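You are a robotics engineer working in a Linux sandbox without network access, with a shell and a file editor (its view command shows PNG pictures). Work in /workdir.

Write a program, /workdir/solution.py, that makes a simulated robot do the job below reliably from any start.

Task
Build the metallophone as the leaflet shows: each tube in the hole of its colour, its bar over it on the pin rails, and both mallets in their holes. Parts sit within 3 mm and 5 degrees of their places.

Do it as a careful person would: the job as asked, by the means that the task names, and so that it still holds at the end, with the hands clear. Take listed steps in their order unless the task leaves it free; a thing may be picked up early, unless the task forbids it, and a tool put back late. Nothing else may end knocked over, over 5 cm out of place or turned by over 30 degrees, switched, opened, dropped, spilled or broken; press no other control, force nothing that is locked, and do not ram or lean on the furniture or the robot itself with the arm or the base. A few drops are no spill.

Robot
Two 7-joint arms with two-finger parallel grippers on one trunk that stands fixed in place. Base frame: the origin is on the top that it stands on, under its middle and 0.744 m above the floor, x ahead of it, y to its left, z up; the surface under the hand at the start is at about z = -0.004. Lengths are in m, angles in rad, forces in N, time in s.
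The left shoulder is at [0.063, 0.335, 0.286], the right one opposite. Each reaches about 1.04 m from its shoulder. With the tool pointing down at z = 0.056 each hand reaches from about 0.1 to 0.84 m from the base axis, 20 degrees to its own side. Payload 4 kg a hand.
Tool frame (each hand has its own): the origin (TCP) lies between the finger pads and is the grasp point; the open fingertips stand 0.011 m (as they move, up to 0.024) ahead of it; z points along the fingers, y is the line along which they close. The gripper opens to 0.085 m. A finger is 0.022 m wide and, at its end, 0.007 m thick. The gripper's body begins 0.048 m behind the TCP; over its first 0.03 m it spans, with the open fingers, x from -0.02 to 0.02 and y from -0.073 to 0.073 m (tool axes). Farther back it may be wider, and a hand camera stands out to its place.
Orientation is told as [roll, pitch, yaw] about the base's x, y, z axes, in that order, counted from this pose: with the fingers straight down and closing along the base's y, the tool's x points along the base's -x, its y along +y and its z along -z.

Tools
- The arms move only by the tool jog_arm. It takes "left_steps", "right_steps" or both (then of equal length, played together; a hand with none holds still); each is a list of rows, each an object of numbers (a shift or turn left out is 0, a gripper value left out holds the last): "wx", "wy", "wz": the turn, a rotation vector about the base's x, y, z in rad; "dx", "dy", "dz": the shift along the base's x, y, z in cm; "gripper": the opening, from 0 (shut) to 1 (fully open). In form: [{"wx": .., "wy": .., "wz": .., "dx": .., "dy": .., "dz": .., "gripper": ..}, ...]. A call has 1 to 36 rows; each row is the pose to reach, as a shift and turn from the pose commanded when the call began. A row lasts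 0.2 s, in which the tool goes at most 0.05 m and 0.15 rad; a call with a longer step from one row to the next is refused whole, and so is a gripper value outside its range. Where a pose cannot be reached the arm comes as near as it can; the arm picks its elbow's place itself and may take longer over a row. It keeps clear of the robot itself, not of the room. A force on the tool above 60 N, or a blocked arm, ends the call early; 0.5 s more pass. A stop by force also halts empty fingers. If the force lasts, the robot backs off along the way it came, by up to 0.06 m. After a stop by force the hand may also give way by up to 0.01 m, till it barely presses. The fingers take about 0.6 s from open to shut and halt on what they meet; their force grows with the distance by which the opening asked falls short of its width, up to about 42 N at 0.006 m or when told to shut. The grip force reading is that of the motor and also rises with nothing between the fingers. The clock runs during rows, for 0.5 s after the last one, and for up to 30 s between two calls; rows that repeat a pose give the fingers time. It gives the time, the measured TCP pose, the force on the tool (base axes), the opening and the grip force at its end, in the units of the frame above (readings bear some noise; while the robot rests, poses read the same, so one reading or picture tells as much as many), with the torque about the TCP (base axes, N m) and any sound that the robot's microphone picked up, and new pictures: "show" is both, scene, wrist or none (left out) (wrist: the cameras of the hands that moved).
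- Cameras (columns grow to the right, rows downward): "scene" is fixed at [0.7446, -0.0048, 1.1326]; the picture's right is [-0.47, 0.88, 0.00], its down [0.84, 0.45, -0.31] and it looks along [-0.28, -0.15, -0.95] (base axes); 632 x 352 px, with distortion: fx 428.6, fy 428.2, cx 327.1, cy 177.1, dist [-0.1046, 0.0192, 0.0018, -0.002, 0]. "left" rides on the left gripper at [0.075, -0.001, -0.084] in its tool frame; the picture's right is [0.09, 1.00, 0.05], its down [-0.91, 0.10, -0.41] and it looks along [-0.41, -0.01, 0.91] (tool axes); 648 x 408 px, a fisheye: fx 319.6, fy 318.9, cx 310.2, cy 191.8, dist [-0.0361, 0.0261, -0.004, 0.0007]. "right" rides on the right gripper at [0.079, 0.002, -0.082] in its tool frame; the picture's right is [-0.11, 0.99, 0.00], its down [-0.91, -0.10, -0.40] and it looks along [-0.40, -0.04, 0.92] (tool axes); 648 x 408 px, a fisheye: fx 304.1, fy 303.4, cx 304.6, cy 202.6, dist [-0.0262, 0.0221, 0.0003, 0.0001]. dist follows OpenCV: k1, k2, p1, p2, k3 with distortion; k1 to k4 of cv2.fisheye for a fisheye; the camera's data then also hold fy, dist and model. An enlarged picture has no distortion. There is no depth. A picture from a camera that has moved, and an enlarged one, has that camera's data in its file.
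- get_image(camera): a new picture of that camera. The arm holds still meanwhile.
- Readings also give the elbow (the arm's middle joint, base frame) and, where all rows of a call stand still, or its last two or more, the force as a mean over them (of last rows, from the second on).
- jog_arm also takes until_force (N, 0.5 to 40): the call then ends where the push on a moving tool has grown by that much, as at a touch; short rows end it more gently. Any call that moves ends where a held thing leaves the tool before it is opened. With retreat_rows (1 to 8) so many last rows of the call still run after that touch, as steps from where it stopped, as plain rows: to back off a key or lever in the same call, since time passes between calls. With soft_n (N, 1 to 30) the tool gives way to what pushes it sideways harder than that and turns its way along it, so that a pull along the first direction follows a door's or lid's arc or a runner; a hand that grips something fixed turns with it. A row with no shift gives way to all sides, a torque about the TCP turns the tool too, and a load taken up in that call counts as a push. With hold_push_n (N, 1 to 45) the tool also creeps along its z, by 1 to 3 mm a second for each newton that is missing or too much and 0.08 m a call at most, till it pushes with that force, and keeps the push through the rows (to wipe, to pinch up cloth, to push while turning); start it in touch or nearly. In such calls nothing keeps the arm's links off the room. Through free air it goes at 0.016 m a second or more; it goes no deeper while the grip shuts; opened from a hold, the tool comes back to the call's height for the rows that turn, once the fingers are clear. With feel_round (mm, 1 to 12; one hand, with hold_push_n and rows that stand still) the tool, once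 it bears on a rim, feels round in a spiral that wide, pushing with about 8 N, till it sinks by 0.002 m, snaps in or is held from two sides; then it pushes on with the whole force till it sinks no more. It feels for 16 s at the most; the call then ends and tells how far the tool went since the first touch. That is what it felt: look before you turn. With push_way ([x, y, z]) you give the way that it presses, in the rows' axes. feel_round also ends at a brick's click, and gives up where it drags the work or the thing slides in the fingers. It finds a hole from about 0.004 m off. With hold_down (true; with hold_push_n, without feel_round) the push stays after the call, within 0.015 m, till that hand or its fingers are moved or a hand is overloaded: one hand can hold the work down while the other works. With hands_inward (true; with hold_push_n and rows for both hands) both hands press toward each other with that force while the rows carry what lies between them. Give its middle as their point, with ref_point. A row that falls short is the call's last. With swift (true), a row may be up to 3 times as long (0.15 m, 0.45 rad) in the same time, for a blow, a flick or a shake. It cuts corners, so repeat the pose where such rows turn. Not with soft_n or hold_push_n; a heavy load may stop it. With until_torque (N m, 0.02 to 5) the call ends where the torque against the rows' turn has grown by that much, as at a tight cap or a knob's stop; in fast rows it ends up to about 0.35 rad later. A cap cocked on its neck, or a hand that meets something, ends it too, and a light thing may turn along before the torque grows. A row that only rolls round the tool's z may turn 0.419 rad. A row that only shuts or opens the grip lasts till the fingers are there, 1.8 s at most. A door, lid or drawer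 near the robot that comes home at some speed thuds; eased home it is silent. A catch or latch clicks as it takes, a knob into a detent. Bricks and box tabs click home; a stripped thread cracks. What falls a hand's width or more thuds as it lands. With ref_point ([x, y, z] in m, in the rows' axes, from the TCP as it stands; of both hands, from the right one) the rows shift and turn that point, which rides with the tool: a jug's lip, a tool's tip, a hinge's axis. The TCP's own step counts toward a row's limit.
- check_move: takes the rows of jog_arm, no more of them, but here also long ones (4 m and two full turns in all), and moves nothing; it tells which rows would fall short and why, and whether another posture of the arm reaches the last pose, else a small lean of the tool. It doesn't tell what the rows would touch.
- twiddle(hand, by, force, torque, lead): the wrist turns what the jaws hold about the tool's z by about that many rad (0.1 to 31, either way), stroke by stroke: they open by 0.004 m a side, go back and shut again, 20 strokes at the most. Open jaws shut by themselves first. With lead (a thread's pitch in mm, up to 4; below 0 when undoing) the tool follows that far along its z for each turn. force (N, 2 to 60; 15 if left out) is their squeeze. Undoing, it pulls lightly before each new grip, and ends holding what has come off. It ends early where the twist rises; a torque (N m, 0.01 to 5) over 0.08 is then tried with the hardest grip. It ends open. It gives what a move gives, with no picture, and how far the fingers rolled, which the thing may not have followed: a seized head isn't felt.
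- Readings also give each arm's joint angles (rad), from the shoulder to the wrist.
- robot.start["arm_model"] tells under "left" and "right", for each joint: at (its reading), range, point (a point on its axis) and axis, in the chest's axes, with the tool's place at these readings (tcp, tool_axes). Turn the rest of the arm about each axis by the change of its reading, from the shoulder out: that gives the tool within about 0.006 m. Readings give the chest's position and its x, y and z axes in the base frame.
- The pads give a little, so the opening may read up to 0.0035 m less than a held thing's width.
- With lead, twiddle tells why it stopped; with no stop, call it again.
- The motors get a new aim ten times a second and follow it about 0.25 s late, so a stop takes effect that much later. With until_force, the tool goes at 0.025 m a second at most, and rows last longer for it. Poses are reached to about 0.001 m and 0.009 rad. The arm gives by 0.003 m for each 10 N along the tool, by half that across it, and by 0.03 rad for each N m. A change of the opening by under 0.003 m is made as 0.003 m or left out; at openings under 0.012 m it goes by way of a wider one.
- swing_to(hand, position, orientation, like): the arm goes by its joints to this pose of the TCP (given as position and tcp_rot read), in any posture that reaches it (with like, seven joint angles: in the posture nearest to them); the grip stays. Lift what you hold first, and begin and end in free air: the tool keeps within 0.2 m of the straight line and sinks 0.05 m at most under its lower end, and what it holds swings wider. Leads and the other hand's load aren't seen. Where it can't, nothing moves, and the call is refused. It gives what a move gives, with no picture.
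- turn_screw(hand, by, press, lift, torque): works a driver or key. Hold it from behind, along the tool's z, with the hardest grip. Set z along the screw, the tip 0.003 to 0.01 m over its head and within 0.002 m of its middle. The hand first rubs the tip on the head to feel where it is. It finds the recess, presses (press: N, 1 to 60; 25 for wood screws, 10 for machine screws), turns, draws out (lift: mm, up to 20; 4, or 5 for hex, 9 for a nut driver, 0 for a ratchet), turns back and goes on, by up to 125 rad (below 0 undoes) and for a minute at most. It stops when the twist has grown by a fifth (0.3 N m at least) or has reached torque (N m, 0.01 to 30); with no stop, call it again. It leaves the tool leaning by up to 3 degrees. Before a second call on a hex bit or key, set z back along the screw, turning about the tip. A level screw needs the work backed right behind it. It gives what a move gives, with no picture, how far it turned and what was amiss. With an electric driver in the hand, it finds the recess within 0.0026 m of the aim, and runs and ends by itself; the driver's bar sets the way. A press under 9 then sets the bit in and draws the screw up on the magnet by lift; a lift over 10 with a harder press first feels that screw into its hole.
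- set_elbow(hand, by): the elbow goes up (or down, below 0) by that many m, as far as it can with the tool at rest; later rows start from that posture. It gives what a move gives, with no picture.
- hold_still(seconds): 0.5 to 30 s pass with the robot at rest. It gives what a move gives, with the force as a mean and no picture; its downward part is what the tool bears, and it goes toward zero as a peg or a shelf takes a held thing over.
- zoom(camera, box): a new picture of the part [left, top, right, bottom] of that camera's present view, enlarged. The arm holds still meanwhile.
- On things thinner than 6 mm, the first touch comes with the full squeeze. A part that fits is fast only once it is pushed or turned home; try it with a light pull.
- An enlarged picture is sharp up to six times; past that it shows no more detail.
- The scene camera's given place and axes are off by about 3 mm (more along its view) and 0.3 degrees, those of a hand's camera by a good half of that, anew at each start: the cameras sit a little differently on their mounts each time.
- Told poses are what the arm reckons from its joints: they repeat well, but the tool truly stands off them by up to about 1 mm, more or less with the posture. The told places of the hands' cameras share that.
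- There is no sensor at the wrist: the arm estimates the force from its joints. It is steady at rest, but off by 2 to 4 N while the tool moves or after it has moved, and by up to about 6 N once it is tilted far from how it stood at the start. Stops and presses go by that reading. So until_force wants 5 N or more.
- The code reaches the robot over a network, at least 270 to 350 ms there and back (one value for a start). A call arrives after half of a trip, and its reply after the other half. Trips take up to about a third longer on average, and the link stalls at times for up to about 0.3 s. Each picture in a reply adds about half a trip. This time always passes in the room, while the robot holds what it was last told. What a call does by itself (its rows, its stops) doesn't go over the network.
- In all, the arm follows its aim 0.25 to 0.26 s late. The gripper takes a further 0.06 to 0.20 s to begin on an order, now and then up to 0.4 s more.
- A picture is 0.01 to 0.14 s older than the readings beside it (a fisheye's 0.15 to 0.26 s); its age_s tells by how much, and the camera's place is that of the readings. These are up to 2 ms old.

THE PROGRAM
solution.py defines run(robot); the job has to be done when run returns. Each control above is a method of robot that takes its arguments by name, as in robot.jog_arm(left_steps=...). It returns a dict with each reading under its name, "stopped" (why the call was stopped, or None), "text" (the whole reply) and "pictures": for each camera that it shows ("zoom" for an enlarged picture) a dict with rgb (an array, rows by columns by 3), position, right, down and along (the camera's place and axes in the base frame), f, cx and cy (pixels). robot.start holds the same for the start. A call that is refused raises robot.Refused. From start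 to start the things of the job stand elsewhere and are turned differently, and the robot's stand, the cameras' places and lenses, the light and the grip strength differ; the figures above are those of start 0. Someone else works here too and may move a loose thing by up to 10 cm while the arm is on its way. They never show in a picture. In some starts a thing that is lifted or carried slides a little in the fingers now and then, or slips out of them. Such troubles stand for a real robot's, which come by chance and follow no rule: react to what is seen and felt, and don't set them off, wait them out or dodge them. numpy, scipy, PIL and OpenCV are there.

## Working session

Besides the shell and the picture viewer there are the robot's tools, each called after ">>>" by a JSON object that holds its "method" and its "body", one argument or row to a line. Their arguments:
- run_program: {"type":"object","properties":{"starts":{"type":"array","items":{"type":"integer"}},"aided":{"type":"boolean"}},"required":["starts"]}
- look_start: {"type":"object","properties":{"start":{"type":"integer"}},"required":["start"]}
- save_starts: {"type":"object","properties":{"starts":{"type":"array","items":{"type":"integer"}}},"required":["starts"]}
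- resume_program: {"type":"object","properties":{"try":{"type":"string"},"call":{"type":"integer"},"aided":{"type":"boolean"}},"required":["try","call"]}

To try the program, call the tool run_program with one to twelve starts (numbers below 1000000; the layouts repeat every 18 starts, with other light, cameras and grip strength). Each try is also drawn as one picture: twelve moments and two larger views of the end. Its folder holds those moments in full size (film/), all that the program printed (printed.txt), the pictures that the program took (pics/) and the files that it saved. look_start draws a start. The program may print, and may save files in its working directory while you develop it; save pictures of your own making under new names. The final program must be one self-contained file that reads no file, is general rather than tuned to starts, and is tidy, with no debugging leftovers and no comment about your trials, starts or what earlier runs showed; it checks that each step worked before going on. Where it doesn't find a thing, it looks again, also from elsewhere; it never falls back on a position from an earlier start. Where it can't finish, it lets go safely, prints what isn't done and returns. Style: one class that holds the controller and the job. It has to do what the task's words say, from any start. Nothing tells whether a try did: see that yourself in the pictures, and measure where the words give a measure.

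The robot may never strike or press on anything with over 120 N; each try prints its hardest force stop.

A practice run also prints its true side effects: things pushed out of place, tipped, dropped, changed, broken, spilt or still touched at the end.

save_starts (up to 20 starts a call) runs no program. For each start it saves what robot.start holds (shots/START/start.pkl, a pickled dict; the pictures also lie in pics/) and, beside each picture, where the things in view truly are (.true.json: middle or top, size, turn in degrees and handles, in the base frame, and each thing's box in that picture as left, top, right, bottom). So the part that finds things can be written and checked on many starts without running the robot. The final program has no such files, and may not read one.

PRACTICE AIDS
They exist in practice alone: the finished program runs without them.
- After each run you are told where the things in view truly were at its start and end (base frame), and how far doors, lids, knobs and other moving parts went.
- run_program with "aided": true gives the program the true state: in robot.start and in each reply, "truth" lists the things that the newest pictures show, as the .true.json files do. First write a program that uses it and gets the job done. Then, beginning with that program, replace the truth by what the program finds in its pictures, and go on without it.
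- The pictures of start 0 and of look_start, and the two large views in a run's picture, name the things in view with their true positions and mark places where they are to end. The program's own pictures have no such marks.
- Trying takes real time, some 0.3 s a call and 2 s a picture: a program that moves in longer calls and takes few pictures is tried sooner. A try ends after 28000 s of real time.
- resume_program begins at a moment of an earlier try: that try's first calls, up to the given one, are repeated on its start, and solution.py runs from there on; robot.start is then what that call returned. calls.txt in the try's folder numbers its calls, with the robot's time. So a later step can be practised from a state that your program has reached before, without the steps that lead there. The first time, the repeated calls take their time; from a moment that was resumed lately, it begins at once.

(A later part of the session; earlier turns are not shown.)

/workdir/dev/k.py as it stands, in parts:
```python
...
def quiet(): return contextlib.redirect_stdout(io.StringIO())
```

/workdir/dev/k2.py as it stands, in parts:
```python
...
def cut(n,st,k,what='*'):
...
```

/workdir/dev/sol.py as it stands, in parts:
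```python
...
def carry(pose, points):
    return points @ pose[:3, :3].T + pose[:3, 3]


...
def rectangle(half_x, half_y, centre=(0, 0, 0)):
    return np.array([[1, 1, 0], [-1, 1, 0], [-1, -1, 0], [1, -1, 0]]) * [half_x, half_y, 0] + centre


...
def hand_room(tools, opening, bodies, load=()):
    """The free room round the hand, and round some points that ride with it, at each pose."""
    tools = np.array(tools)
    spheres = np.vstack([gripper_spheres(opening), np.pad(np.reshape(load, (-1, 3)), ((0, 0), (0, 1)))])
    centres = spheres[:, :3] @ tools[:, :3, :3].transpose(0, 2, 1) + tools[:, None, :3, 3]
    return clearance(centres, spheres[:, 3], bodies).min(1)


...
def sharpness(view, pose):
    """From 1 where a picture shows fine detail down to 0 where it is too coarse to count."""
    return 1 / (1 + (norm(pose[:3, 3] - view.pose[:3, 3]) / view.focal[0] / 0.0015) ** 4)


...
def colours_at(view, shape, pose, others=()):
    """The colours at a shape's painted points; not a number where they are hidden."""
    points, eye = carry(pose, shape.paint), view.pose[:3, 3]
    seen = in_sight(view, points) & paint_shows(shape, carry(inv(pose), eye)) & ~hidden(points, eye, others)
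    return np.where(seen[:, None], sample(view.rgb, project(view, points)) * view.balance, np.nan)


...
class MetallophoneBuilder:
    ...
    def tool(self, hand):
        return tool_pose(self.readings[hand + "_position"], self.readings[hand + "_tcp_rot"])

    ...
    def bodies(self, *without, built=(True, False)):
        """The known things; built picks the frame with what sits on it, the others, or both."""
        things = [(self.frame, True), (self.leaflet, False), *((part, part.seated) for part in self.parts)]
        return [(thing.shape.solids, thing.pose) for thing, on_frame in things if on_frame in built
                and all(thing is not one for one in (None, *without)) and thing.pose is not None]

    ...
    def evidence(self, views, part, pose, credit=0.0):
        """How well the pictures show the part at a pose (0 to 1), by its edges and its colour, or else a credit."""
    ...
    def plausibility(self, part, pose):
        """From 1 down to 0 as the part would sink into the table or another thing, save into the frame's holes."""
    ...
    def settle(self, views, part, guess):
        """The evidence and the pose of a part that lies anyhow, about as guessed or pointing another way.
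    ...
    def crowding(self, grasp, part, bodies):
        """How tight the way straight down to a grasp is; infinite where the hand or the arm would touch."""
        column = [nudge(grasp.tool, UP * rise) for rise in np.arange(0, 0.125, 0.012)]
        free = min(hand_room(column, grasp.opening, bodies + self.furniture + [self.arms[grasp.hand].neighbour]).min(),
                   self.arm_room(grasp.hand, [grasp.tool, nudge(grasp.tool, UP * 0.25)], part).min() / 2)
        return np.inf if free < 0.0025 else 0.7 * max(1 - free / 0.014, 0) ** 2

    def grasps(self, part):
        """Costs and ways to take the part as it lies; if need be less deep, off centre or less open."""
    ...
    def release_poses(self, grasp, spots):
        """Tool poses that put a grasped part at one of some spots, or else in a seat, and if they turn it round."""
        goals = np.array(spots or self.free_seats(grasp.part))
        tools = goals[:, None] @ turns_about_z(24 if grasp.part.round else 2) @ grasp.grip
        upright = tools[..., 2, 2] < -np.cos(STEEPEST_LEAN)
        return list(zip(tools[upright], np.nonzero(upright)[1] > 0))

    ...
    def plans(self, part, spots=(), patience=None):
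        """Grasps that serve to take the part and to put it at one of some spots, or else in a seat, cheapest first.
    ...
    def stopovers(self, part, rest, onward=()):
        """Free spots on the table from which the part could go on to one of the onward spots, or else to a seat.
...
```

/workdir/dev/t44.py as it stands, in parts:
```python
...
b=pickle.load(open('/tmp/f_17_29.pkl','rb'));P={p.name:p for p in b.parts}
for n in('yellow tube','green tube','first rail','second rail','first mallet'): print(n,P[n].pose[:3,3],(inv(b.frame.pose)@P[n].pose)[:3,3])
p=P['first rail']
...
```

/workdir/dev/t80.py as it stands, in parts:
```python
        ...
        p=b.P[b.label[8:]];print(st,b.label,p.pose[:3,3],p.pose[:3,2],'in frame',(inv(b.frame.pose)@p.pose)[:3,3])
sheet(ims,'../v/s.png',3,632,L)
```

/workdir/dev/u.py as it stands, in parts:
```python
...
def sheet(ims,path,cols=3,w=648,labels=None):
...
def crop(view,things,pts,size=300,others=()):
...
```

View /workdir/v/s.png

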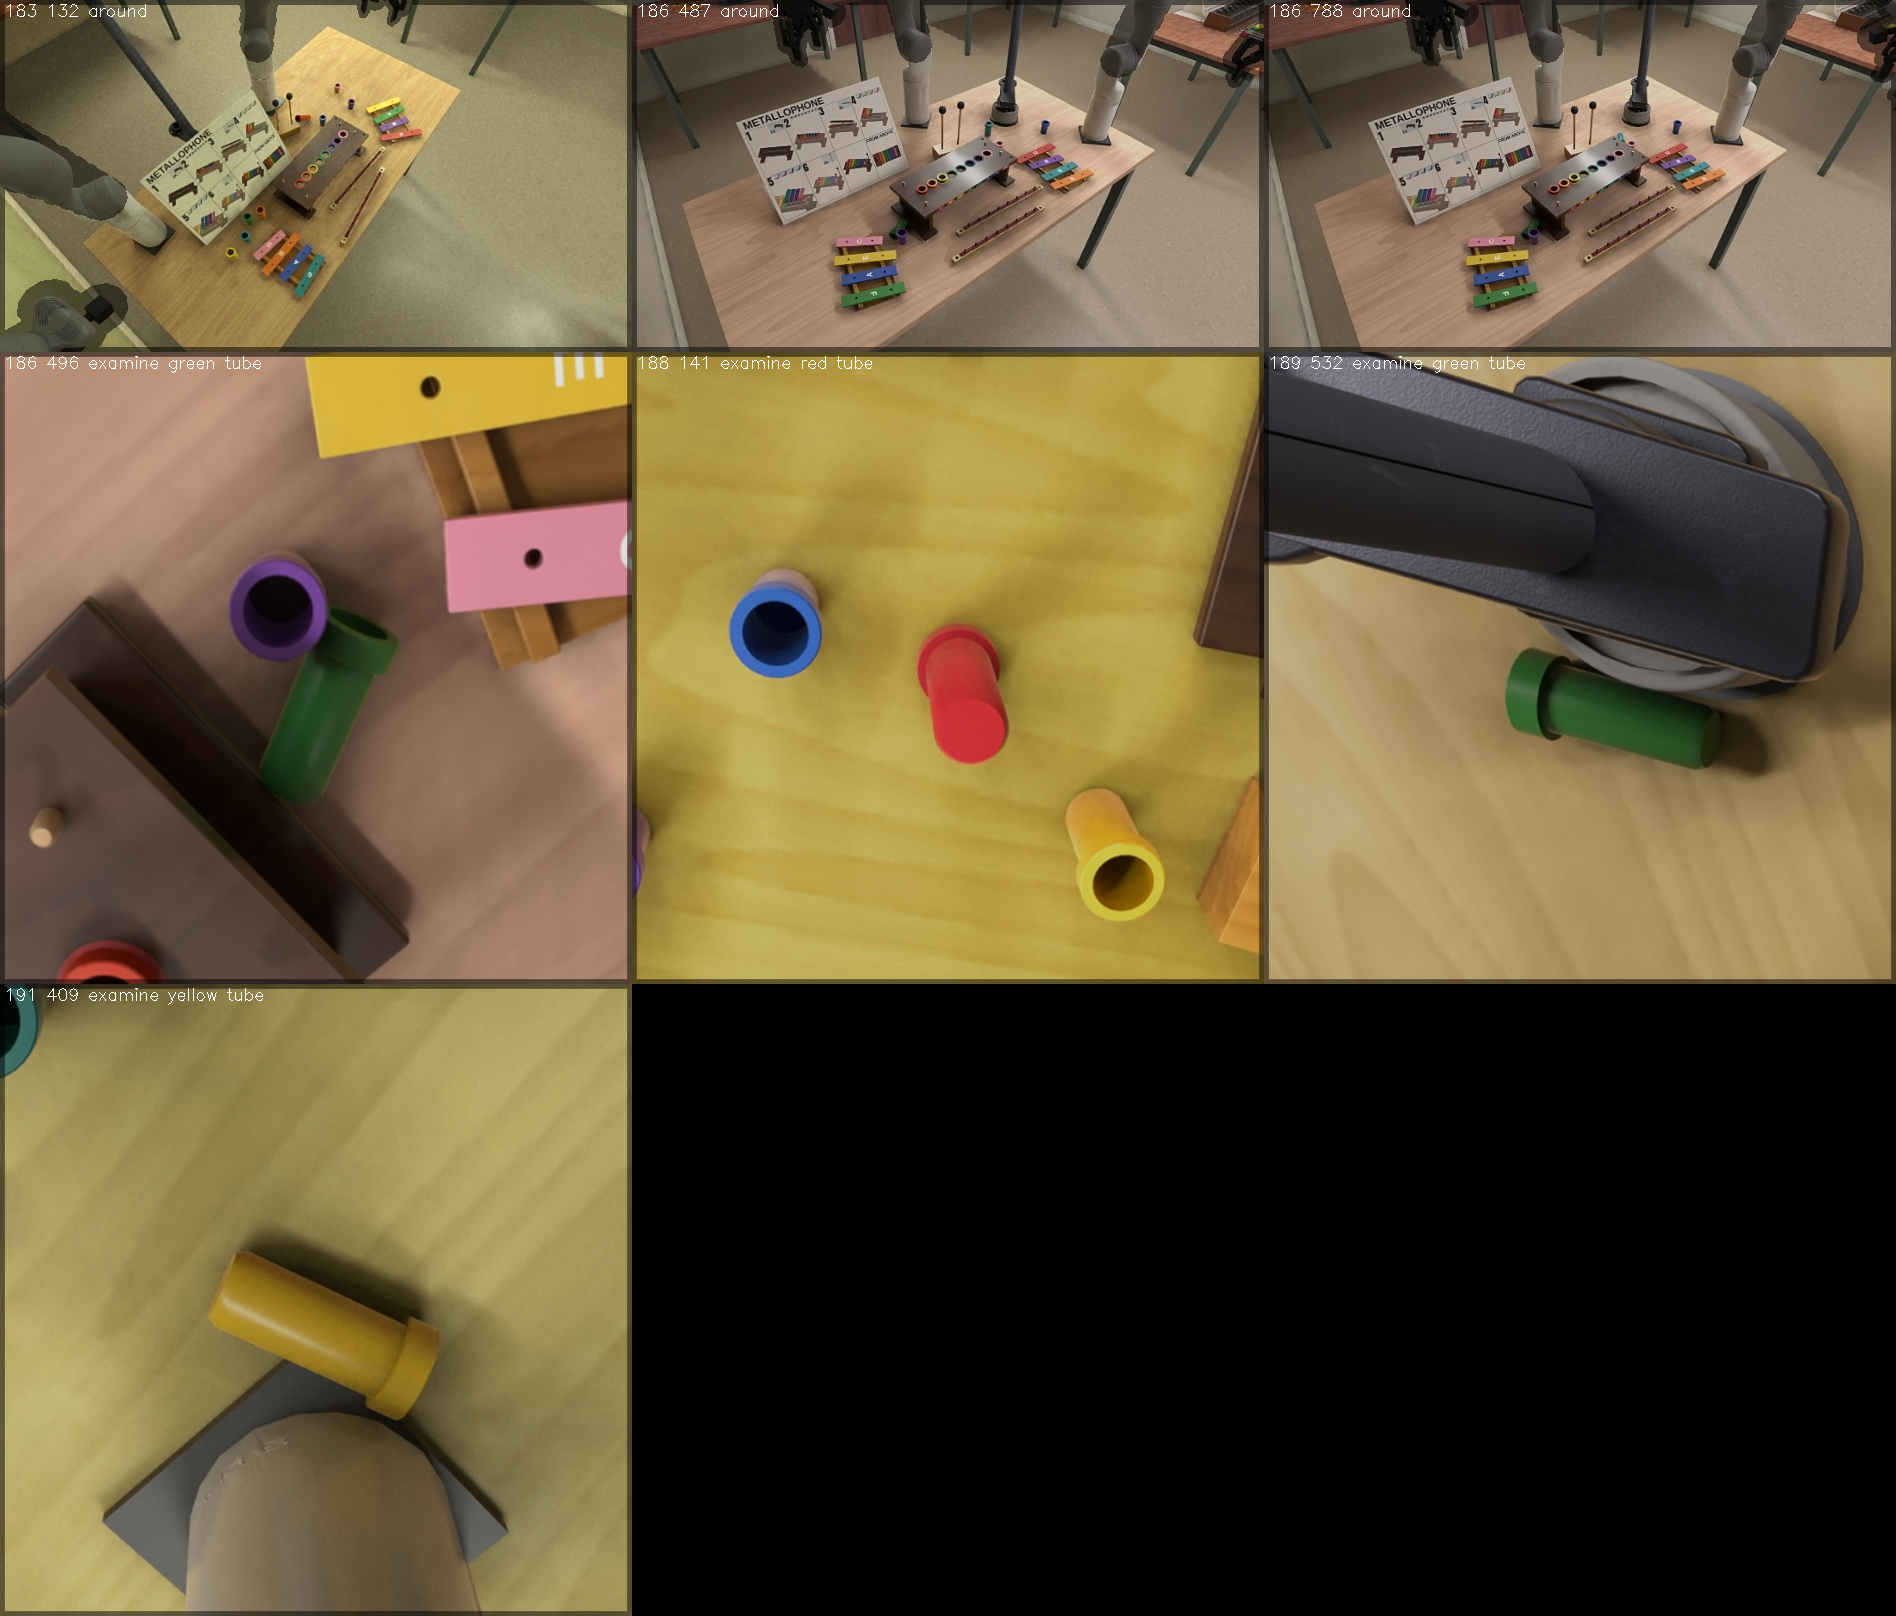

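```bash
cd /workdir && cat src/c_shapes.py | sed -n 1,213p; grep -n -A12 "^def likeness" src/*.py | cut -d- -f3-
```

```text
# ---------------------------------------------------------------- the things

def make_shape(size, drawn, marks=(), undrawn=(), paint=(), tips=(), holds=(), level=0.0, entry=0.0):
    """A thing's model, scaled to its size.

    drawn: solids whose outline shows; marks: further visible loops; paint: points that bear its colour;
    level: height of the face that shows from above;
    tips: points that must meet the hole or the pins; entry: how far above its seat they first do.
    """
    drawn, undrawn = ([solid(one.points * size) for one in solids] for solids in (drawn, undrawn))
    return Record(drawn=drawn, solids=drawn + undrawn, marks=[loop * size for loop in marks],
                  paint=np.reshape(paint, (-1, 3)) * size, tips=np.reshape(tips, (-1, 3)) * size,
                  holds=[Record(**{**vars(one), "width": one.width * size, "at": one.at * size}) for one in holds],
                  level=level * size, entry=entry * size, drop=min(entry * size - 0.004, 0.012))


def hold(width, bite, at=(0, 0, 0), axis=1, pitch=0.8, spare=False, beside=slice(0)):
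    """A place where the fingers may close along one of a shape's axes; their tips go past it by the bite.

    A spare hold only serves for a part that has fallen over; beside picks the solids that could be in its way.
    """
    return Record(width=width, bite=bite, at=np.array(at, float), axis=axis, pitch=pitch, spare=spare, beside=beside)


def frame_shape(size):
    """Origin in the middle of the top face, x towards the high notes, y towards the back."""
    dowel = [(0.00383, 0), (0.00383, DOWEL_HEIGHT - 0.002), (0.0026, DOWEL_HEIGHT)]
    dowels = [lathe(dowel, (x, y * side), 16) for x, y in DOWELS for side in (1, -1)]
    rings = [circle(radius, (x, 0, 0)) for x in HOLES_X for radius in (0.0172, 0.0129)]
    holes = [circle(0.0041, (MALLET_HOLE[0], MALLET_HOLE[1] * side, 0)) for side in (1, -1)]
    leg, foot = (0.146, 0.007, 0.072, -0.012), (0.158, 0.023, 0.083, FOOT_HEIGHT - FRAME_HEIGHT)
    legs = [block(half_x, half_y, -FRAME_HEIGHT, top, (x * side, 0))
            for side in (1, -1) for x, half_x, half_y, top in (leg, foot)]
    return make_shape(size, [block(0.1853, 0.0777, -0.012, 0)] + dowels, rings + holes, legs,
                      paint=[circle(0.0152, (x, 0, 0)) for x in HOLES_X])


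def tube_shape(size, note):
    """Origin in the middle of the collar."""
    top = COLLAR_HEIGHT / 2
    foot = top - TUBE_LENGTHS[note]
    collar = lathe([(0.0145, top), (0.015, top - 0.0005), (0.015, -top)])
    pipe = lathe([(0.012, -top), (0.012, foot + 0.003), (0.0102, foot)])
    paint = [circle(0.0126, (0, 0, top), 24), circle(0.0151, corners=12),
             *(circle(0.0121, (0, 0, foot * share), 12) for share in (0.35, 0.6))]
    holds = [hold(0.03, 0.007), hold(0.024, 0.007, (0, 0, foot + 0.012), spare=True, beside=slice(1)),
             hold(top - foot, 0.007, (0, 0, (top + foot) / 2), axis=2, spare=True)]
    return make_shape(size, [collar, pipe], [circle(0.01072, (0, 0, top))], paint=np.vstack(paint),
                      tips=(0, 0, foot), holds=holds, level=top, entry=-top - foot)


def rail_shape(size):
    """Origin in the middle of the wood, x along it."""
    half, top = norm(DOWELS[1] - DOWELS[0]) / 2, RAIL_HEIGHT / 2
    felt = top + FELT_HEIGHT
    pin = [(0.0023, felt), (0.0023, felt + PIN_HEIGHT - 0.002), (0.0013, felt + PIN_HEIGHT)]
    solids = [block(half + 0.0118, 0.0078, -top, top), block(half - 0.0102, 0.0059, top, felt)]
    solids += [lathe(pin, (x * half / DOWELS[1, 0], 0), 12) for x in HOLES_X]
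    holds = [hold(0.0156, 0.004, (x, 0, 0)) for x in spread(HOLE_PITCH, HOLE_PITCH)]
    holds += [hold(0.0046, 0.005, (x, 0, felt + PIN_HEIGHT), axis=0, pitch=0, spare=True, beside=slice(2))
              for x in HOLES_X[3:5]]
    return make_shape(size, solids, [circle(0.00445, (x, 0, top)) for x in (-half, half)],
                      paint=lattice((HOLES_X[1:, None] - [0.014, 0.023]).ravel(), [-0.002, 0.002], [felt]),
                      tips=[(-half, 0, -top), (half, 0, -top)], holds=holds, level=top, entry=DOWEL_HEIGHT)


def bar_shape(size, note):
    """Origin in its middle, x along it towards the top of its letter."""
    hole, top = PINS_Y[note], BAR_HEIGHT / 2
    stations = np.outer([-1, 1], [0.014, hole / 2 + 0.004, hole - 0.008, hole + 0.01, hole * 1.6]).ravel()
    return make_shape(size, [block(hole / 0.554, BAR_WIDTH / 2, -top, top)],
                      [circle(0.0032, (x, 0, z)) for x in (-hole, hole) for z in (-top, top)],
                      paint=lattice(stations, [-0.008, 0, 0.008], [-top, top]),
                      tips=[(-hole, 0, -top), (hole, 0, -top)], level=top, entry=PIN_HEIGHT,
                      holds=[hold(BAR_WIDTH, 0.004, (x, 0, 0)) for x in spread(0.037, 0.037)])


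def mallet_shape(size):
    """Origin in the middle of the head, with the shaft hanging down. The stub is its lower end."""
    head = lathe([np.multiply(HEAD_RADII, (np.sin(a), np.cos(a))) for a in np.linspace(0.15, 3, 12)], corners=20)
    shaft, stub = (lathe([(0.0035, top), (0.0035, SHAFT_TAPER - SHAFT_LENGTH), (0.002, -SHAFT_LENGTH)], corners=16)
                   for top in (-HEAD_RADII[1], 0.015 - SHAFT_LENGTH))
    holds = [hold(2 * HEAD_RADII[0], 0.009)]
    holds += [hold(0.007, 0.006, (0, 0, -down), spare=True, beside=slice(1)) for down in (0.045, 0.14)]
    shape = make_shape(size, [head, shaft], paint=head.points[::9] / 2, tips=(0, 0, -SHAFT_LENGTH),
                       holds=holds, entry=FRAME_HEIGHT - FOOT_HEIGHT)
    shape.head = make_shape(size, [head], paint=head.points[::9] / 2)
    shape.stub = make_shape(size, [stub], undrawn=[head, shaft])
    shape.end, shape.radius = UP * (SHAFT_TAPER - SHAFT_LENGTH) * size, 0.0035 * size
    return shape


def leaflet_shape(size):
    """Origin on the table, under the middle of its lower edge; it leans back towards y."""
    slope = place((0, 0, 0.002), (np.pi / 3, 0, 0))
    board = solid(carry(slope, block(0.21, 0.1485, -0.003, 0, (0, 0.1485)).points))
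    return make_shape(size, [board], undrawn=[solid(np.vstack([board.points, board.points * [1, 1, 0]]) * [0.8, 1, 1])])


def make_parts(size):
    """The loose parts in the leaflet's order.

    seats: where on the frame it may go; laid_out and rests: its pose over the table at first and after a fall;
    skin: points that span it; core: points along its middle; unrest: how far off a first guess of its pose may be.
    """
    def part(name, shape, colour, seats, height, rests, letter=""):
        kind, corners = name.split()[-1], np.vstack([one.points for one in shape.solids])
        spans, is_round = np.c_[corners.min(0), corners.max(0)], kind in ("tube", "mallet")
        levers = np.array([norm(np.delete(corners, axis, 1), axis=1).max() for axis in range(3)])
        core = (np.linspace(0, 0.85 * shape.tips[0], 20) if is_round
                else np.outer(spread(0.9, 0.05), [spans[0, 1], 0, 0]))
        return Record(name=name, kind=kind, round=is_round, shape=shape, colour=colour, core=core,
                      skin=lattice(*(np.linspace(low, high, int((high - low) / 0.015) + 2) for low, high in spans)),
                      seats=[place(np.multiply(at, size), UP * yaw) for *at, yaw in seats],
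                      laid_out=place(UP * height * size),
                      rests=[place(UP * z * size, (roll, 0, 0)) for z, roll in rests],
                      unrest=np.diag([0.005] * 3 + list(np.minimum(0.008 / levers, 0.2))), letter=letter,
                      pose=None, score=0.0, seated=False, seat=None,
                      disturbed=False, last_seen=None, doubted=[], searches=0)

    slant = bearing(DOWELS[1] - DOWELS[0])
    on_dowels = [(0, DOWELS[:, 1].mean() * side, RAIL_HEIGHT / 2, slant * side) for side in (1, -1)]
    on_foot = SHAFT_LENGTH + FOOT_HEIGHT - FRAME_HEIGHT
    in_holes = [(MALLET_HOLE[0], MALLET_HOLE[1] * side, on_foot, 0) for side in (1, -1)]
    on_felt, in_stand = RAIL_HEIGHT + FELT_HEIGHT + BAR_HEIGHT / 2, SHAFT_LENGTH + STAND_FLOOR
    tubes, bars, rails, mallets = [], [], [], []
    for note, (name, colour) in enumerate(COLOURS.items()):
        height, slope = TUBE_LENGTHS[note] - COLLAR_HEIGHT / 2, 0.003 / (TUBE_LENGTHS[note] - 0.0135)
        tubes.append(part(f"{name} tube", tube_shape(size, note), colour, [(HOLES_X[note], 0, COLLAR_HEIGHT / 2, 0)],
                          height, [(height, 0), (COLLAR_HEIGHT / 2, np.pi), (0.015, np.pi / 2 - slope)]))
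        bars.append(part(f"{name} bar", bar_shape(size, note), colour, [(HOLES_X[note], 0, on_felt, np.pi / 2)],
                         RACK_HEIGHT / size + BAR_HEIGHT / 2, [(BAR_HEIGHT / 2, 0)], LETTERS[note]))
    for name in ("first", "second"):
        rails.append(part(f"{name} rail", rail_shape(size), FELT, on_dowels,
                          RAIL_HEIGHT / 2, [(RAIL_HEIGHT / 2, 0), (0.0078, np.pi / 2)]))
        mallets.append(part(f"{name} mallet", mallet_shape(size), RUBBER, in_holes,
                            in_stand, [(HEAD_RADII[0], np.pi / 2 - 0.045)]))
    return tubes + rails + bars + mallets


def finger_length(opening):
    """How far the fingertips stand ahead of the tool's origin; they swing on an arc."""
    return 0.0572 * np.sqrt(1 - (opening / 0.1144 - 0.092) ** 2) - 0.0324


@lru_cache
def gripper_spheres(opening):
    """Gripper, camera and wrist as rows of x, y, z and radius in the tool's frame."""
    half, tip = opening / 2, finger_length(opening)
    rows = [(x, half + 0.0036, tip - back, 0.0036)
            for x in np.linspace(-0.0074, 0.0074, 4) for back in np.arange(0.0036, 0.036, 0.005)]
    rows += [(0, half + 0.008, tip - back, 0.0065) for back in np.arange(0.012, 0.042, 0.007)]
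    links = [(0.011, (half + 0.011, tip - 0.044), (0.013, -0.075)), (0.006, (0.062, tip - 0.096), (0.04, -0.085)),
             (0.006, (half + 0.028, tip - 0.05), (0.062, tip - 0.096))]
    rows += [(x * side, *at, 0.008) for x, *ends in links for side in (1, -1) for at in np.linspace(*ends, 5)]
    rows += [(0, half + 0.018, tip - 0.047, 0.009), (0, 0.012, -0.062, 0.015), (0, 0.026, -0.082, 0.016),
             (-0.042, 0.004, -0.096, 0.016), (0.066, 0.011, -0.155, 0.016), (0.066, 0.032, -0.155, 0.016)]
    rows += [(x, -y, z, radius) for x, y, z, radius in rows]
    rows += [(*at, 0.012) for at in circle(0.027, (0, 0, -0.113), 10)]
    rows += [(0, 0, -back, 0.04) for back in np.arange(0.135, 0.3, 0.03)]
    return np.array(rows + [(0.082, 0, -0.1, 0.021), (0.055, 0, -0.118, 0.01)])


def hand_room(tools, opening, bodies, load=()):
    """The free room round the hand, and round some points that ride with it, at each pose."""
    tools = np.array(tools)
    spheres = np.vstack([gripper_spheres(opening), np.pad(np.reshape(load, (-1, 3)), ((0, 0), (0, 1)))])
    centres = spheres[:, :3] @ tools[:, :3, :3].transpose(0, 2, 1) + tools[:, None, :3, 3]
    return clearance(centres, spheres[:, 3], bodies).min(1)


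def approaches(part, hold):
    """Tool poses that take a part by one of its holds, each with how far it is askew to the faces it grips."""
    along, upright = part.pose[:3, 2], abs(part.pose[2, 2]) > 0.95
    closings = np.outer([1, -1], part.pose[:3, hold.axis])
    if part.round and hold.axis != 2:
        first = unit(np.cross(along, (1, 0, 0) if upright else UP))
        closings = circle(1, corners=24)[:, :2] @ [first, np.cross(along, first)]
    if hold.spare and abs(along[2]) > 0.7 or hold.width > FULL_OPENING - 0.004:
        return
    for closing in closings[abs(closings[:, 2]) < 0.6]:
        ahead = unit(np.cross(UP, closing))
        axes = place(carry(part.pose, hold.at))
        axes[:3, :3] = np.c_[ahead, closing, np.cross(ahead, closing)]
        for pitch, roll in product(spread(hold.pitch, 0.2), [0] if part.round or hold.spare else spread(0.45, 0.09)):
            corner = np.clip(pitch / 0.3, -1, 1) * (hold.bite - 0.011)
            yield (axes @ place(turn=(roll, 0, 0)) @ place(turn=(0, pitch, 0))
                   @ place((-corner, 0, hold.bite - finger_length(hold.width)))), abs(roll)


def slightness(part, tool, width):
    """How barely the higher fingertip reaches down past the top of a bar, which might then spring out."""
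    tips = carry(inv(part.pose) @ tool, lattice([0], [-width / 2, width / 2], [finger_length(width)]))
    return (part.kind == "bar") * (max(tips[:, 2].max() - part.shape.level + 0.005, 0) / 0.003) ** 2


def grip_on(part, tool):
    """The tool's pose on a part once the fingers have closed. Their pads turn a rail nearly square."""
    across = max([*part.pose[:3, :2].T, *-part.pose[:3, :2].T], key=tool[:3, 1].dot)
    return inv(nudge(part.pose, turn=0.8 * np.cross(across, tool[:3, 1]) * (part.kind == "rail"))) @ tool


def tool_pose(position, angles):
    """The tool's pose from a position and roll, pitch and yaw as the robot tells them."""
    pose = place(position)
    pose[:3, :3] = Rotation.from_euler("xyz", angles).as_matrix() @ FINGERS_DOWN
    return pose


def tool_angles(pose):
    return Rotation.from_matrix(pose[:3, :3] @ FINGERS_DOWN).as_euler("xyz")


src/e_search.py:83:def likeness(rgb, colour):
    """How much like a colour these are, from 0 to 1. Shade and glare count far less than hue."""
    wanted = tint(colour)
    off = (tint(rgb) - wanted) * np.exp(-1j * np.angle(wanted))
    shade = np.log((np.mean(rgb, -1) + 15) / (np.mean(colour) + 15))
    return 1 / (1 + (off.real / (0.12 + 0.3 * abs(wanted))) ** 2 + (off.imag / 0.17) ** 2 + (shade / 0.8) ** 2)


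def colours_at(view, shape, pose, others=()):
    """The colours at a shape's painted points; not a number where they are hidden."""
    points, eye = carry(pose, shape.paint), view.pose[:3, 3]
    seen = in_sight(view, points) & paint_shows(shape, carry(inv(pose), eye)) & ~hidden(points, eye, others)
    return np.where(seen[:, None], sample(view.rgb, project(view, points)) * view.balance, np.nan)
```

```bash
cd /workdir/dev && cat > t81.py <<'E'
from k2 import *
b,V=cut(35,186,496,'examine');p=b.P['green tube']
s,pose=b.settle(V,p,p.pose);print(s,b.evidence(V,p,pose),b.dbg,b.plausibility(p,pose))
for v in V: print(np.nanmedian(colours_at(v,p.shape,pose,b.bodies(p)),0))
ims=[]
for st,k in((183,132),(186,788)):
    b,V=cut(35,st,k,'around');at=b.furniture[-1][1];print(at[:3,3],b.table)
    pts=carry(at,rectangle(.09,.09,(0,0,.03)))
    c=sorted([(sharpness(v,at),i) for i,v in enumerate(V) if crop(v,[],pts) is not None])[::-1][:5]
    ims+=[crop(V[i],[],pts,330) for _,i in c]
sheet(ims,'../v/s.png',5,330)
E
python3 t81.py
```

```text
0.36719621683982595 0.36719627962336904 (np.float64(0.44), np.float64(0.25)) 0.9999998290191198
[46.9812 63.8437 36.2099]
[51.4744 55.6431 29.1276]
[49.4256 51.0304 30.6848]
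[ 0.2094  0.246  -0.0065] -0.0064868463186359
[ 0.2584 -0.1798 -0.0093] -0.009262960353575295
```

View /workdir/v/s.png

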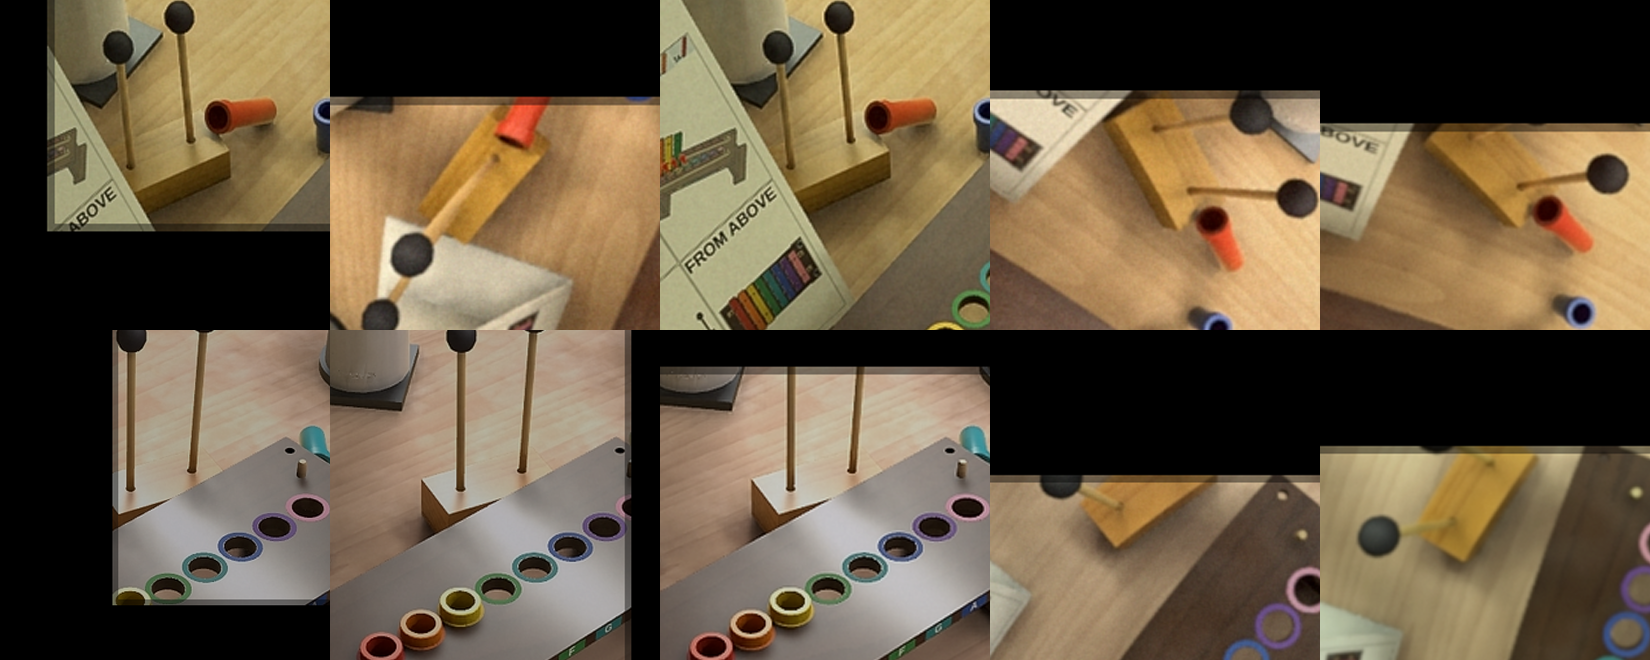

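```bash
cd /workdir && sed -n 70,186p src/e_search.py | grep -v '^$'; grep -n "^def " src/d_vision.py src/e_search.py | cut -d: -f3- | head -22
```

```text
            found.append((score, pose))
            body = points @ place(turn=(0, 0, best_yaw[row, column]))[:2, :3].T / CELL + (column, row)
            body = (body[:, None] + lattice([-2, 3], [-2, 3])).reshape(-1, 2)
            cv2.fillConvexPoly(best, cv2.convexHull(body.astype(np.int32)), -9)
    return sorted(found, key=lambda pair: -pair[0])[:count]
def tint(rgb):
    """Hue and saturation as a complex number."""
    red, green, blue = np.moveaxis(np.asarray(rgb, np.float32), -1, 0)
    return (red - (green + blue) / 2 + 0.866j * (green - blue)) / ((red + green + blue) / 3 + 15)
def likeness(rgb, colour):
    """How much like a colour these are, from 0 to 1. Shade and glare count far less than hue."""
    wanted = tint(colour)
    off = (tint(rgb) - wanted) * np.exp(-1j * np.angle(wanted))
    shade = np.log((np.mean(rgb, -1) + 15) / (np.mean(colour) + 15))
    return 1 / (1 + (off.real / (0.12 + 0.3 * abs(wanted))) ** 2 + (off.imag / 0.17) ** 2 + (shade / 0.8) ** 2)
def colours_at(view, shape, pose, others=()):
    """The colours at a shape's painted points; not a number where they are hidden."""
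    points, eye = carry(pose, shape.paint), view.pose[:3, 3]
    seen = in_sight(view, points) & paint_shows(shape, carry(inv(pose), eye)) & ~hidden(points, eye, others)
    return np.where(seen[:, None], sample(view.rgb, project(view, points)) * view.balance, np.nan)
def letter_match(view, part, pose):
    """How well a bar's middle looks like its letter, standing upright (-1 to 1)."""
    canvas = cv2.putText(np.zeros((120, 120), np.uint8), part.letter, (20, 100), cv2.FONT_HERSHEY_SIMPLEX, 3, 255, 13)
    left, top, width, height = cv2.boundingRect(canvas)
    letter = cv2.resize(canvas[top:top + height, left:left + width], (25, 29), interpolation=cv2.INTER_AREA)
    grid = lattice(-spread(0.25, 0.018), -spread(0.216, 0.018), [0]) * part.shape.holds[0].width + UP * part.shape.level
    points = carry(pose, grid)
    if not in_sight(view, points).all():
        return 0.0
    whiteness = sample(view.rgb, project(view, points)).min(1)
    return unit(whiteness - whiteness.mean()) @ unit(letter.ravel() - letter.mean())
def letter_upright(views, part, pose):
    """A bar's pose or that pose turned round, whichever shows its letter upright."""
    ways = (pose, pose @ place(turn=UP * np.pi))
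    return max(ways, key=lambda way: sum(letter_match(view, part, way) for view in views if part.letter))
def shaft_end_scores(view, shape, poses, axis):
    """For poses of a held mallet, 0.001 rad apart about an axis, how well the hand's picture shows its end.
    There an edge runs across the shaft, whose sides show before that place but not beyond.
    """
    pose, span = poses[len(poses) // 2], 35
    rim = np.array([np.cross(pose[:3, 2], axis), axis]) @ pose[:3, :3]
    arc = np.linspace(-np.pi / 2, np.pi / 2, 13)
    points, ways = (np.c_[np.cos(at), np.sin(at)] @ rim for at in (arc, arc + np.pi / 2))
    edges = edge_support(view, shape.end + points * shape.radius, ways, np.array(poses), 0.00016)
    across, sides = edges[:, 3:-3].mean(1), np.convolve(edges[:, [0, -1]].mean(1), np.ones(span) / span)
    return across + (sides - 0.7 * np.roll(sides, -span - 15).clip(0))[:len(poses)]
def heightened(view):
    """The view with its contrast raised, so that faint edges count in full."""
    return Record(**{**vars(view), "rgb": view.rgb * 3, "fields": {}})
def best_of(views, shape, pose, changes, others=(), slack=0.0, spacing=0.004):
    """The score and pose of that change (a shift and a turn) which suits the pictures best."""
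    poses = [nudge(pose, change[:3], change[3:]) for change in changes]
    scores = agreement(views, shape, poses, others, slack, spacing)
    return scores.max(), poses[scores.argmax()]
def explore(views, shape, expected, freedom, others=(), enough=0.8):
    """Like fit, but it starts from many poses, so that it doesn't settle on the wrong edges. Gives score and pose."""
    def merit(pose):
        unlikeliness = norm(np.concatenate(gap(expected, pose)) @ np.linalg.pinv(freedom))
        return agreement(views, shape, [pose], others, 0.0002, 0.005)[0] - 0.012 * unlikeliness
    best = fit(views, shape, expected, freedom, others, 0.002, 0.003)
    for share, slack in ((1, 0.3 * abs(freedom[:, :3]).max()), (0.5, 0.0008), (0.4, 0.0006)):
        if merit(best) < enough:
            poses = [nudge(best, change[:3], change[3:]) for change in share * SCATTER @ freedom]
            likeliest = np.argsort(-agreement(views, shape, poses, others, slack, 0.008))[:2 + 6 // len(views)]
            fitted = [fit(views, shape, poses[at], freedom, others, 0.0015, 0.003) for at in likeliest]
            best = max(best, *fitted, key=merit)
    best = fit(views, shape, best, freedom, others, 0.001)
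    return merit(best), best
def follow_shaft(views, shape, head, others):
    """The pose of a fallen mallet whose head has been found. Its shaft may point anywhere, and lean on something."""
    turns = np.pad(lattice(spread(0.6, 0.04), spread(0.26, 0.02), [0]), ((0, 0), (3, 0)))
    level = [place(head, UP * yaw) @ place(turn=(np.pi / 2, 0, 0)) for yaw in np.arange(12) * np.pi / 6]
    found = [best_of(views, shape, pose, in_axes(pose, turns), others, 0.0015, 0.008) for pose in level]
    return max(found, key=first_item)[1]
def lean_in(views, shape, pose, slide):
    """The pose of a held mallet, which may have slid so far. It and the views' poses are in the tool's frame."""
    along = pose[:3, 2]
    across = unit(np.cross(along, carry(pose, shape.tips[0]) - views[0].pose[:3, 3]))
    sway, nod = np.r_[0, 0, 0, np.cross(across, along)], np.r_[0, 0, 0, across]
    for changes in (np.outer(spread(slide, 0.0005), np.r_[along, 0, 0, 0]), np.outer(spread(0.1, 0.001), sway)):
        _, pose = best_of(views, shape, pose, changes, slack=0.0005, spacing=0.005)
    views, angles = [heightened(view) for view in views], spread(0.25, 0.001)
    poses = [nudge(pose, turn=across * angle) for angle in angles]
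    scores = np.mean([shaft_end_scores(view, shape, poses, across) for view in views], 0) - abs(angles)
    print('   lean', views[0].camera, scores.argmax() - 250, scores.max().round(2), scores[abs(angles - angles[scores.argmax()]) > 0.03].max().round(2), [int((shaft_end_scores(v, shape, poses, across) - abs(angles)).argmax() - 250) for v in views])#DEV
    return fit(views, shape.stub, poses[scores.argmax()], 0.01 * np.array([sway, nod]), (), 0.0008, 0.0005)
def slides(reach, step, yaw=0.0, yaw_step=1.0, rise=0.0):
    """Changes of a thing that stays level."""
    return lattice(spread(reach, step), spread(reach, step), spread(rise, 2 * step), [0], [0], spread(yaw, yaw_step))
def make_view(picture, camera):
def project(view, points):
def sample(image, pixels, how=cv2.INTER_LINEAR):
def in_sight(view, points):
def edge_field(rgb, blur):
def field_of(view, blur):
def doubled(ways):
def outline(view, shape, pose, others, spacing):
def edge_support(view, points, ways, poses, slack):
def agreement(views, shape, poses, others=(), slack=0.0, spacing=0.002):
def completeness(views, shape, pose, axis, others):
def sharpness(view, pose):
def nearest_edges(view, points, ways, reach):
def fit(views, shape, pose, freedom, others=(), reach=0.002, spacing=0.001):
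def mask_out(view, spheres):
def plan_view(view, cells, others):
def paint_shows(shape, eye):
def footprint(shape, rest):
def search(views, shape, area, heights, colour=None, rest=np.eye(4), yaws=(0,), others=(), count=3):
def tint(rgb):
def likeness(rgb, colour):
def colours_at(view, shape, pose, others=()):
```

```bash
cd /workdir/dev && sed -n 1,68p ../src/e_search.py | grep -v '^$' | sed -n 14,70p; cat > t82.py <<'E'
from k2 import *
for st,k in((188,100),(189,480),(191,400),(186,496)):
    b,V=cut(35,st,k,'examine');p=b.P[b.label[8:]];b.unreached=[]
    with quiet(): _,p.pose=b.settle(V,p,p.pose)
    G=b.grasps(p);free=[g for c,g in G if hand_room([g.tool],g.opening,b.ground[:1])[0]>.0008 and b.crowding(g,p,b.bodies(p))<np.inf]
    s1=b.stopovers(p,p.rests[0]);s2=b.stopovers(p,p.rests[-1],s1)
    print(st,len(G),'free',len(free),'spots',len(s1),len(s2),[sum(bool(b.release_poses(g,s)) for g in free[::max(len(free)//100,1)]) for s in(s1,s2)],[len(list(islice(b.plans(p,s),5))) for s in(s1,s2)])
    print({(g.hand,round(float(g.width),3),round(float(np.arccos(-g.tool[2,2])),1)) for g in free})
E
time python3 t82.py; grep -h '!! check' ../runs/035_start191/printed.txt | sed 's/.*(row/(/' | cut -c1-110 | head -7; grep -B3 -A1 'could not get' ../runs/035_start194/printed.txt | cut -c1-120
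```

```text
    smooth = cv2.GaussianBlur(view.rgb, (0, 0), max(0.4 * CELL * view.focal[0] / drop, 0.3))
    trust = cv2.erode(seen, np.ones((3, 3))) / (1 + (coarseness / 0.0025) ** 4)
    return sample(smooth, pixels), trust.astype(np.float32)
def paint_shows(shape, eye):
    """Which painted points an eye in the shape's frame sees. Those deep inside tell of a colour on all sides."""
    inside = [(shape.paint @ one.planes[:, :3].T + one.planes[:, 3]).max(1) < -0.004 for one in shape.solids]
    return np.any([~hidden(shape.paint, eye, [(shape.solids, np.eye(4))], -0.0002), *inside], 0)
def footprint(shape, rest):
    """Edge points, their directions and painted points of a resting shape, seen from above."""
    eye = carry(inv(rest), 10 * UP)
    loops = [silhouette(one, eye) for one in shape.drawn] + shape.marks
    points, ways = map(np.vstack, zip(*(along_loop(loop, CELL) for loop in loops)))
    shown = ~hidden(points, eye, [(shape.solids, np.eye(4))], -0.00005)
    return carry(rest, points[shown]), ways[shown] @ rest[:3, :3].T, carry(rest, shape.paint[paint_shows(shape, eye)])
def search(views, shape, area, heights, colour=None, rest=np.eye(4), yaws=(0,), others=(), count=3):
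    """Slide a resting shape over an area, which is a pose and two half lengths.
    Gives the best (score, pose) pairs; the shape's origin lies at one of the heights.
    """
    ground, half_x, half_y = area
    xs, ys = spread(half_x, CELL), spread(half_y, CELL)
    cells = carry(ground, lattice(xs, ys, [0])).reshape(len(xs), len(ys), 3).transpose(1, 0, 2).copy()
    points, ways, paint = footprint(shape, rest)
    radius = int(norm(points[:, :2], axis=1).max() / CELL) + 2
    found = []
    for height in heights:
        cells[..., 2] = height + max(shape.level * rest[2, 2], *shape.tips[:, 2] * rest[2, 2], 0)
        evidence, weight = np.zeros(cells.shape, np.float32), 0.15
        for view in views:
            rgb, trust = plan_view(view, cells, others)
            evidence[..., :2] += edge_field(rgb, 0.7) * trust[..., None]
            if colour is not None:
                evidence[..., 2] += likeness(rgb * view.balance, colour) * trust
            weight += trust
        evidence = np.pad(evidence / weight[..., None], ((radius, radius), (radius, radius), (0, 0)))
        best, best_yaw = np.full(cells.shape[:2], -9, np.float32), np.zeros(cells.shape[:2])
        for yaw in yaws:
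            turn = place(turn=(0, 0, yaw))[:2, :3].T
            stamp = np.zeros((2 * radius + 1, 2 * radius + 1, 3), np.float32)
            column, row = (points @ turn / CELL + radius).round().astype(int).T
            np.add.at(stamp[..., :2], (row, column), doubled(unit(ways @ turn)) / len(points))
            column, row = (paint @ turn / CELL + radius).round().astype(int).T
            np.add.at(stamp[..., 2], (row, column), 1 / max(len(paint), 1))
            score = cv2.matchTemplate(evidence, stamp, cv2.TM_CCORR)
            best_yaw[score > best] = yaw
            best = np.maximum(best, score)
        for _ in range(count):
            _, score, _, (column, row) = cv2.minMaxLoc(best)
            pose = ground @ place(turn=(0, 0, best_yaw[row, column])) @ rest
188 3500 free 375 spots 9 7 [0, 10] [0, 0]
{('left', 0.028, 0.4), ('left', 0.028, 0.0), ('left', 0.028, 0.6), ('right', 0.028, 0.2), ('left', 0.028, 0.2), ('right', 0.028, 0.4), ('right', 0.028, 0.6)}
189 3668 free 32 spots 14 15 [32, 32] [5, 5]
{('left', 0.031, 0.8), ('left', 0.031, 0.9), ('right', 0.031, 0.8), ('right', 0.031, 0.9), ('right', 0.031, 0.6)}
191 2198 free 153 spots 9 6 [0, 153] [0, 5]
{('right', 0.026, 0.6), ('right', 0.07, 0.4), ('right', 0.026, 0.3), ('left', 0.026, 0.8), ('left', 0.026, 0.9), ('right', 0.026, 0.8), ('right', 0.026, 0.4), ('right', 0.026, 0.9), ('left', 0.026, 0.6), ('right', 0.026, 0.5)}
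186 2478 free 0 spots 15 16 [0, 0] [0, 0]
set()
( 16: the arm would meet the robot's body; short by 0.033 m and 0.0 rad; no clear posture reaches the last pos
( 16: the arm would meet the robot's body; short by 0.028 m and 0.0 rad; no clear posture reaches the last pos
( 11: the arm would meet the robot's body; short by 0.033 m and 0.0 rad; no clear posture reaches the last pos
( 18: the arm would meet the robot's body; short by 0.029 m and 0.0 rad; no clear posture reaches the last pos
( 15: the arm would meet the other arm; short by 0.082 m and 0.0 rad; another posture of the arm reaches the l
( 25: the arm would meet the robot's body; short by 0.015 m and 0.0 rad; another posture of the arm reaches th
blue tube right 1886.0 809 (14, 0.024, -0.89)
   pick 0.84 [0.2, -0.3, 1.1] [-1, -3, -2]
   closed -0.47 [0.4, 0.3, 0.1] [3, 4, 3]
blue tube: the arm could not get there
  !! mishap at 817
blue tube: the arm could not get there
  !! mishap at 819
real	8m46.050s
user	8m54.510s
sys	0m0.747s
```

```bash
cd /workdir/dev && tail -8 ../runs/035_start194/printed.txt | cut -c1-140; for s in 185 190; do echo == $s; grep -B4 -A3 -E 'did not close|!! check|out of reach' ../runs/035_start$s/printed.txt | grep -v maybe | cut -c1-230; done; echo == 182; grep -B3 -A2 -E 'no route|out of reach|something else' ../runs/035_start182/printed.txt | grep -v maybe | cut -c1-200
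```

```text
   closed -0.47 [0.4, 0.3, 0.1] [3, 4, 3]
blue tube: the arm could not get there
  !! mishap at 817
blue tube: the arm could not get there
  !! mishap at 819
   examine 0.73 [3.1, 1.5, -0.2] [-57, 34, -16]
   judge blue tube off 470.7 0.71 z -86.0 tilt 1.511
blue tube right 1965.7 833 (14, 0.03, -0.7)
== 185
   judge red tube off 555.1 0.71 z -84.1 tilt 1.533
red tube left 546.4 217 (8, 0.029, -0.8)
   pick 0.75 [0.4, -0.5, 1.1] [-3, 4, 1]
   closed 6.22 [-0.7, 1.3, 2.7] [11, 5, -2]
red tube: the fingers did not close on it
  !! mishap at 224
   !! follow 0.78 [-0.0, 0.0, -0.2] [0, 0, 0]
   moved? orange tube 0.72 [0.8, -6.7, 0.1] [9, 0, -167]
== 190
   judge yellow tube off 234.5 0.81 z -83.2 tilt 1.529
yellow tube right 795.9 378 (14, 0.029, -0.8)
   pick 0.90 [-1.2, 0.7, 0.8] [-1, 10, 0]
   closed -0.28 [-0.2, -0.3, -0.1] [-4, -2, -2]
   !! check right hand would fall short: row 4, 5, 6, 7, 8, 9, 10, 11, 12, 13, 14, 15, 16 (row 4: joint 6, 7 at its end (1 is at the shoulder); short by 0.002 m and 0.157 rad; another posture of the arm reaches the last pose)
   !! check right hand would fall short: row 3, 4, 5, 6, 7, 8, 9, 10, 11, 12, 13, 14 (row 3: joint 6, 7 at its end (1 is at the shoulder); short by 0.01 m and 0.035 rad; another posture of the arm reaches the last pose)
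   examine 0.82 [0.9, -1.9, 1.8] [9, -8, -64]
   judge yellow tube off 252.9 0.82 z -42.8 tilt 0.012
yellow tube right 898.4 407 (0, 0.029, -1.0)
--
   judge green tube off 304.9 0.57 z -84.4 tilt 1.538
green tube right 1082.1 509 (14, 0.029, -0.89)
   pick 0.66 [-1.0, 0.3, 1.0] [-1, 27, 1]
   closed -0.28 [-0.5, 0.0, 0.3] [6, -2, 1]
  !! 517 right hand out of reach, approached as far as the arm can: row 1
   examine 0.67 [1.3, -0.9, 0.9] [-1, -4, 73]
   judge green tube off 352.4 0.68 z -47.1 tilt 0.004
green tube right 1160.5 531 (0, 0.029, -1.0)
== 182
   found green tube 0.32 (array([0.1143, 0.6402, 0.0554]), array([ 0.0927, -0.0437,  0.9947]))
   examine 0.25 [-3.5, 3.1, 2.2] [-80, -86, 25]
green tube: what was taken for it is something else
  !! mishap at 452
   !! follow 0.80 [0.1, -0.0, -0.1] [0, 0, 0]
--
  !! 566 heard: thud
teal tube: it slipped out of the fingers
  !! mishap at 568
   !! no route
  !! 568 right hand out of reach, approached as far as the arm can: row 6 (row 6: the arm would meet the other arm; short by 0.003 m and 0.0 rad)
   !! no route
   !! follow 0.80 [-0.6, 0.8, -0.2] [0, 0, -1]
--
pink tube right 1929.5 938 (15, 0.03, -0.7)
   pick 0.57 [0.9, -0.5, 0.3] [-4, -1, 1]
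   closed -0.66 [-0.2, -0.2, 0.3] [4, 2, -3]
   !! no route
   examine 0.68 [-1.3, 1.5, 0.9] [2, 1, -147]
   judge pink tube off 245.9 0.68 z -68.9 tilt 0.002
```

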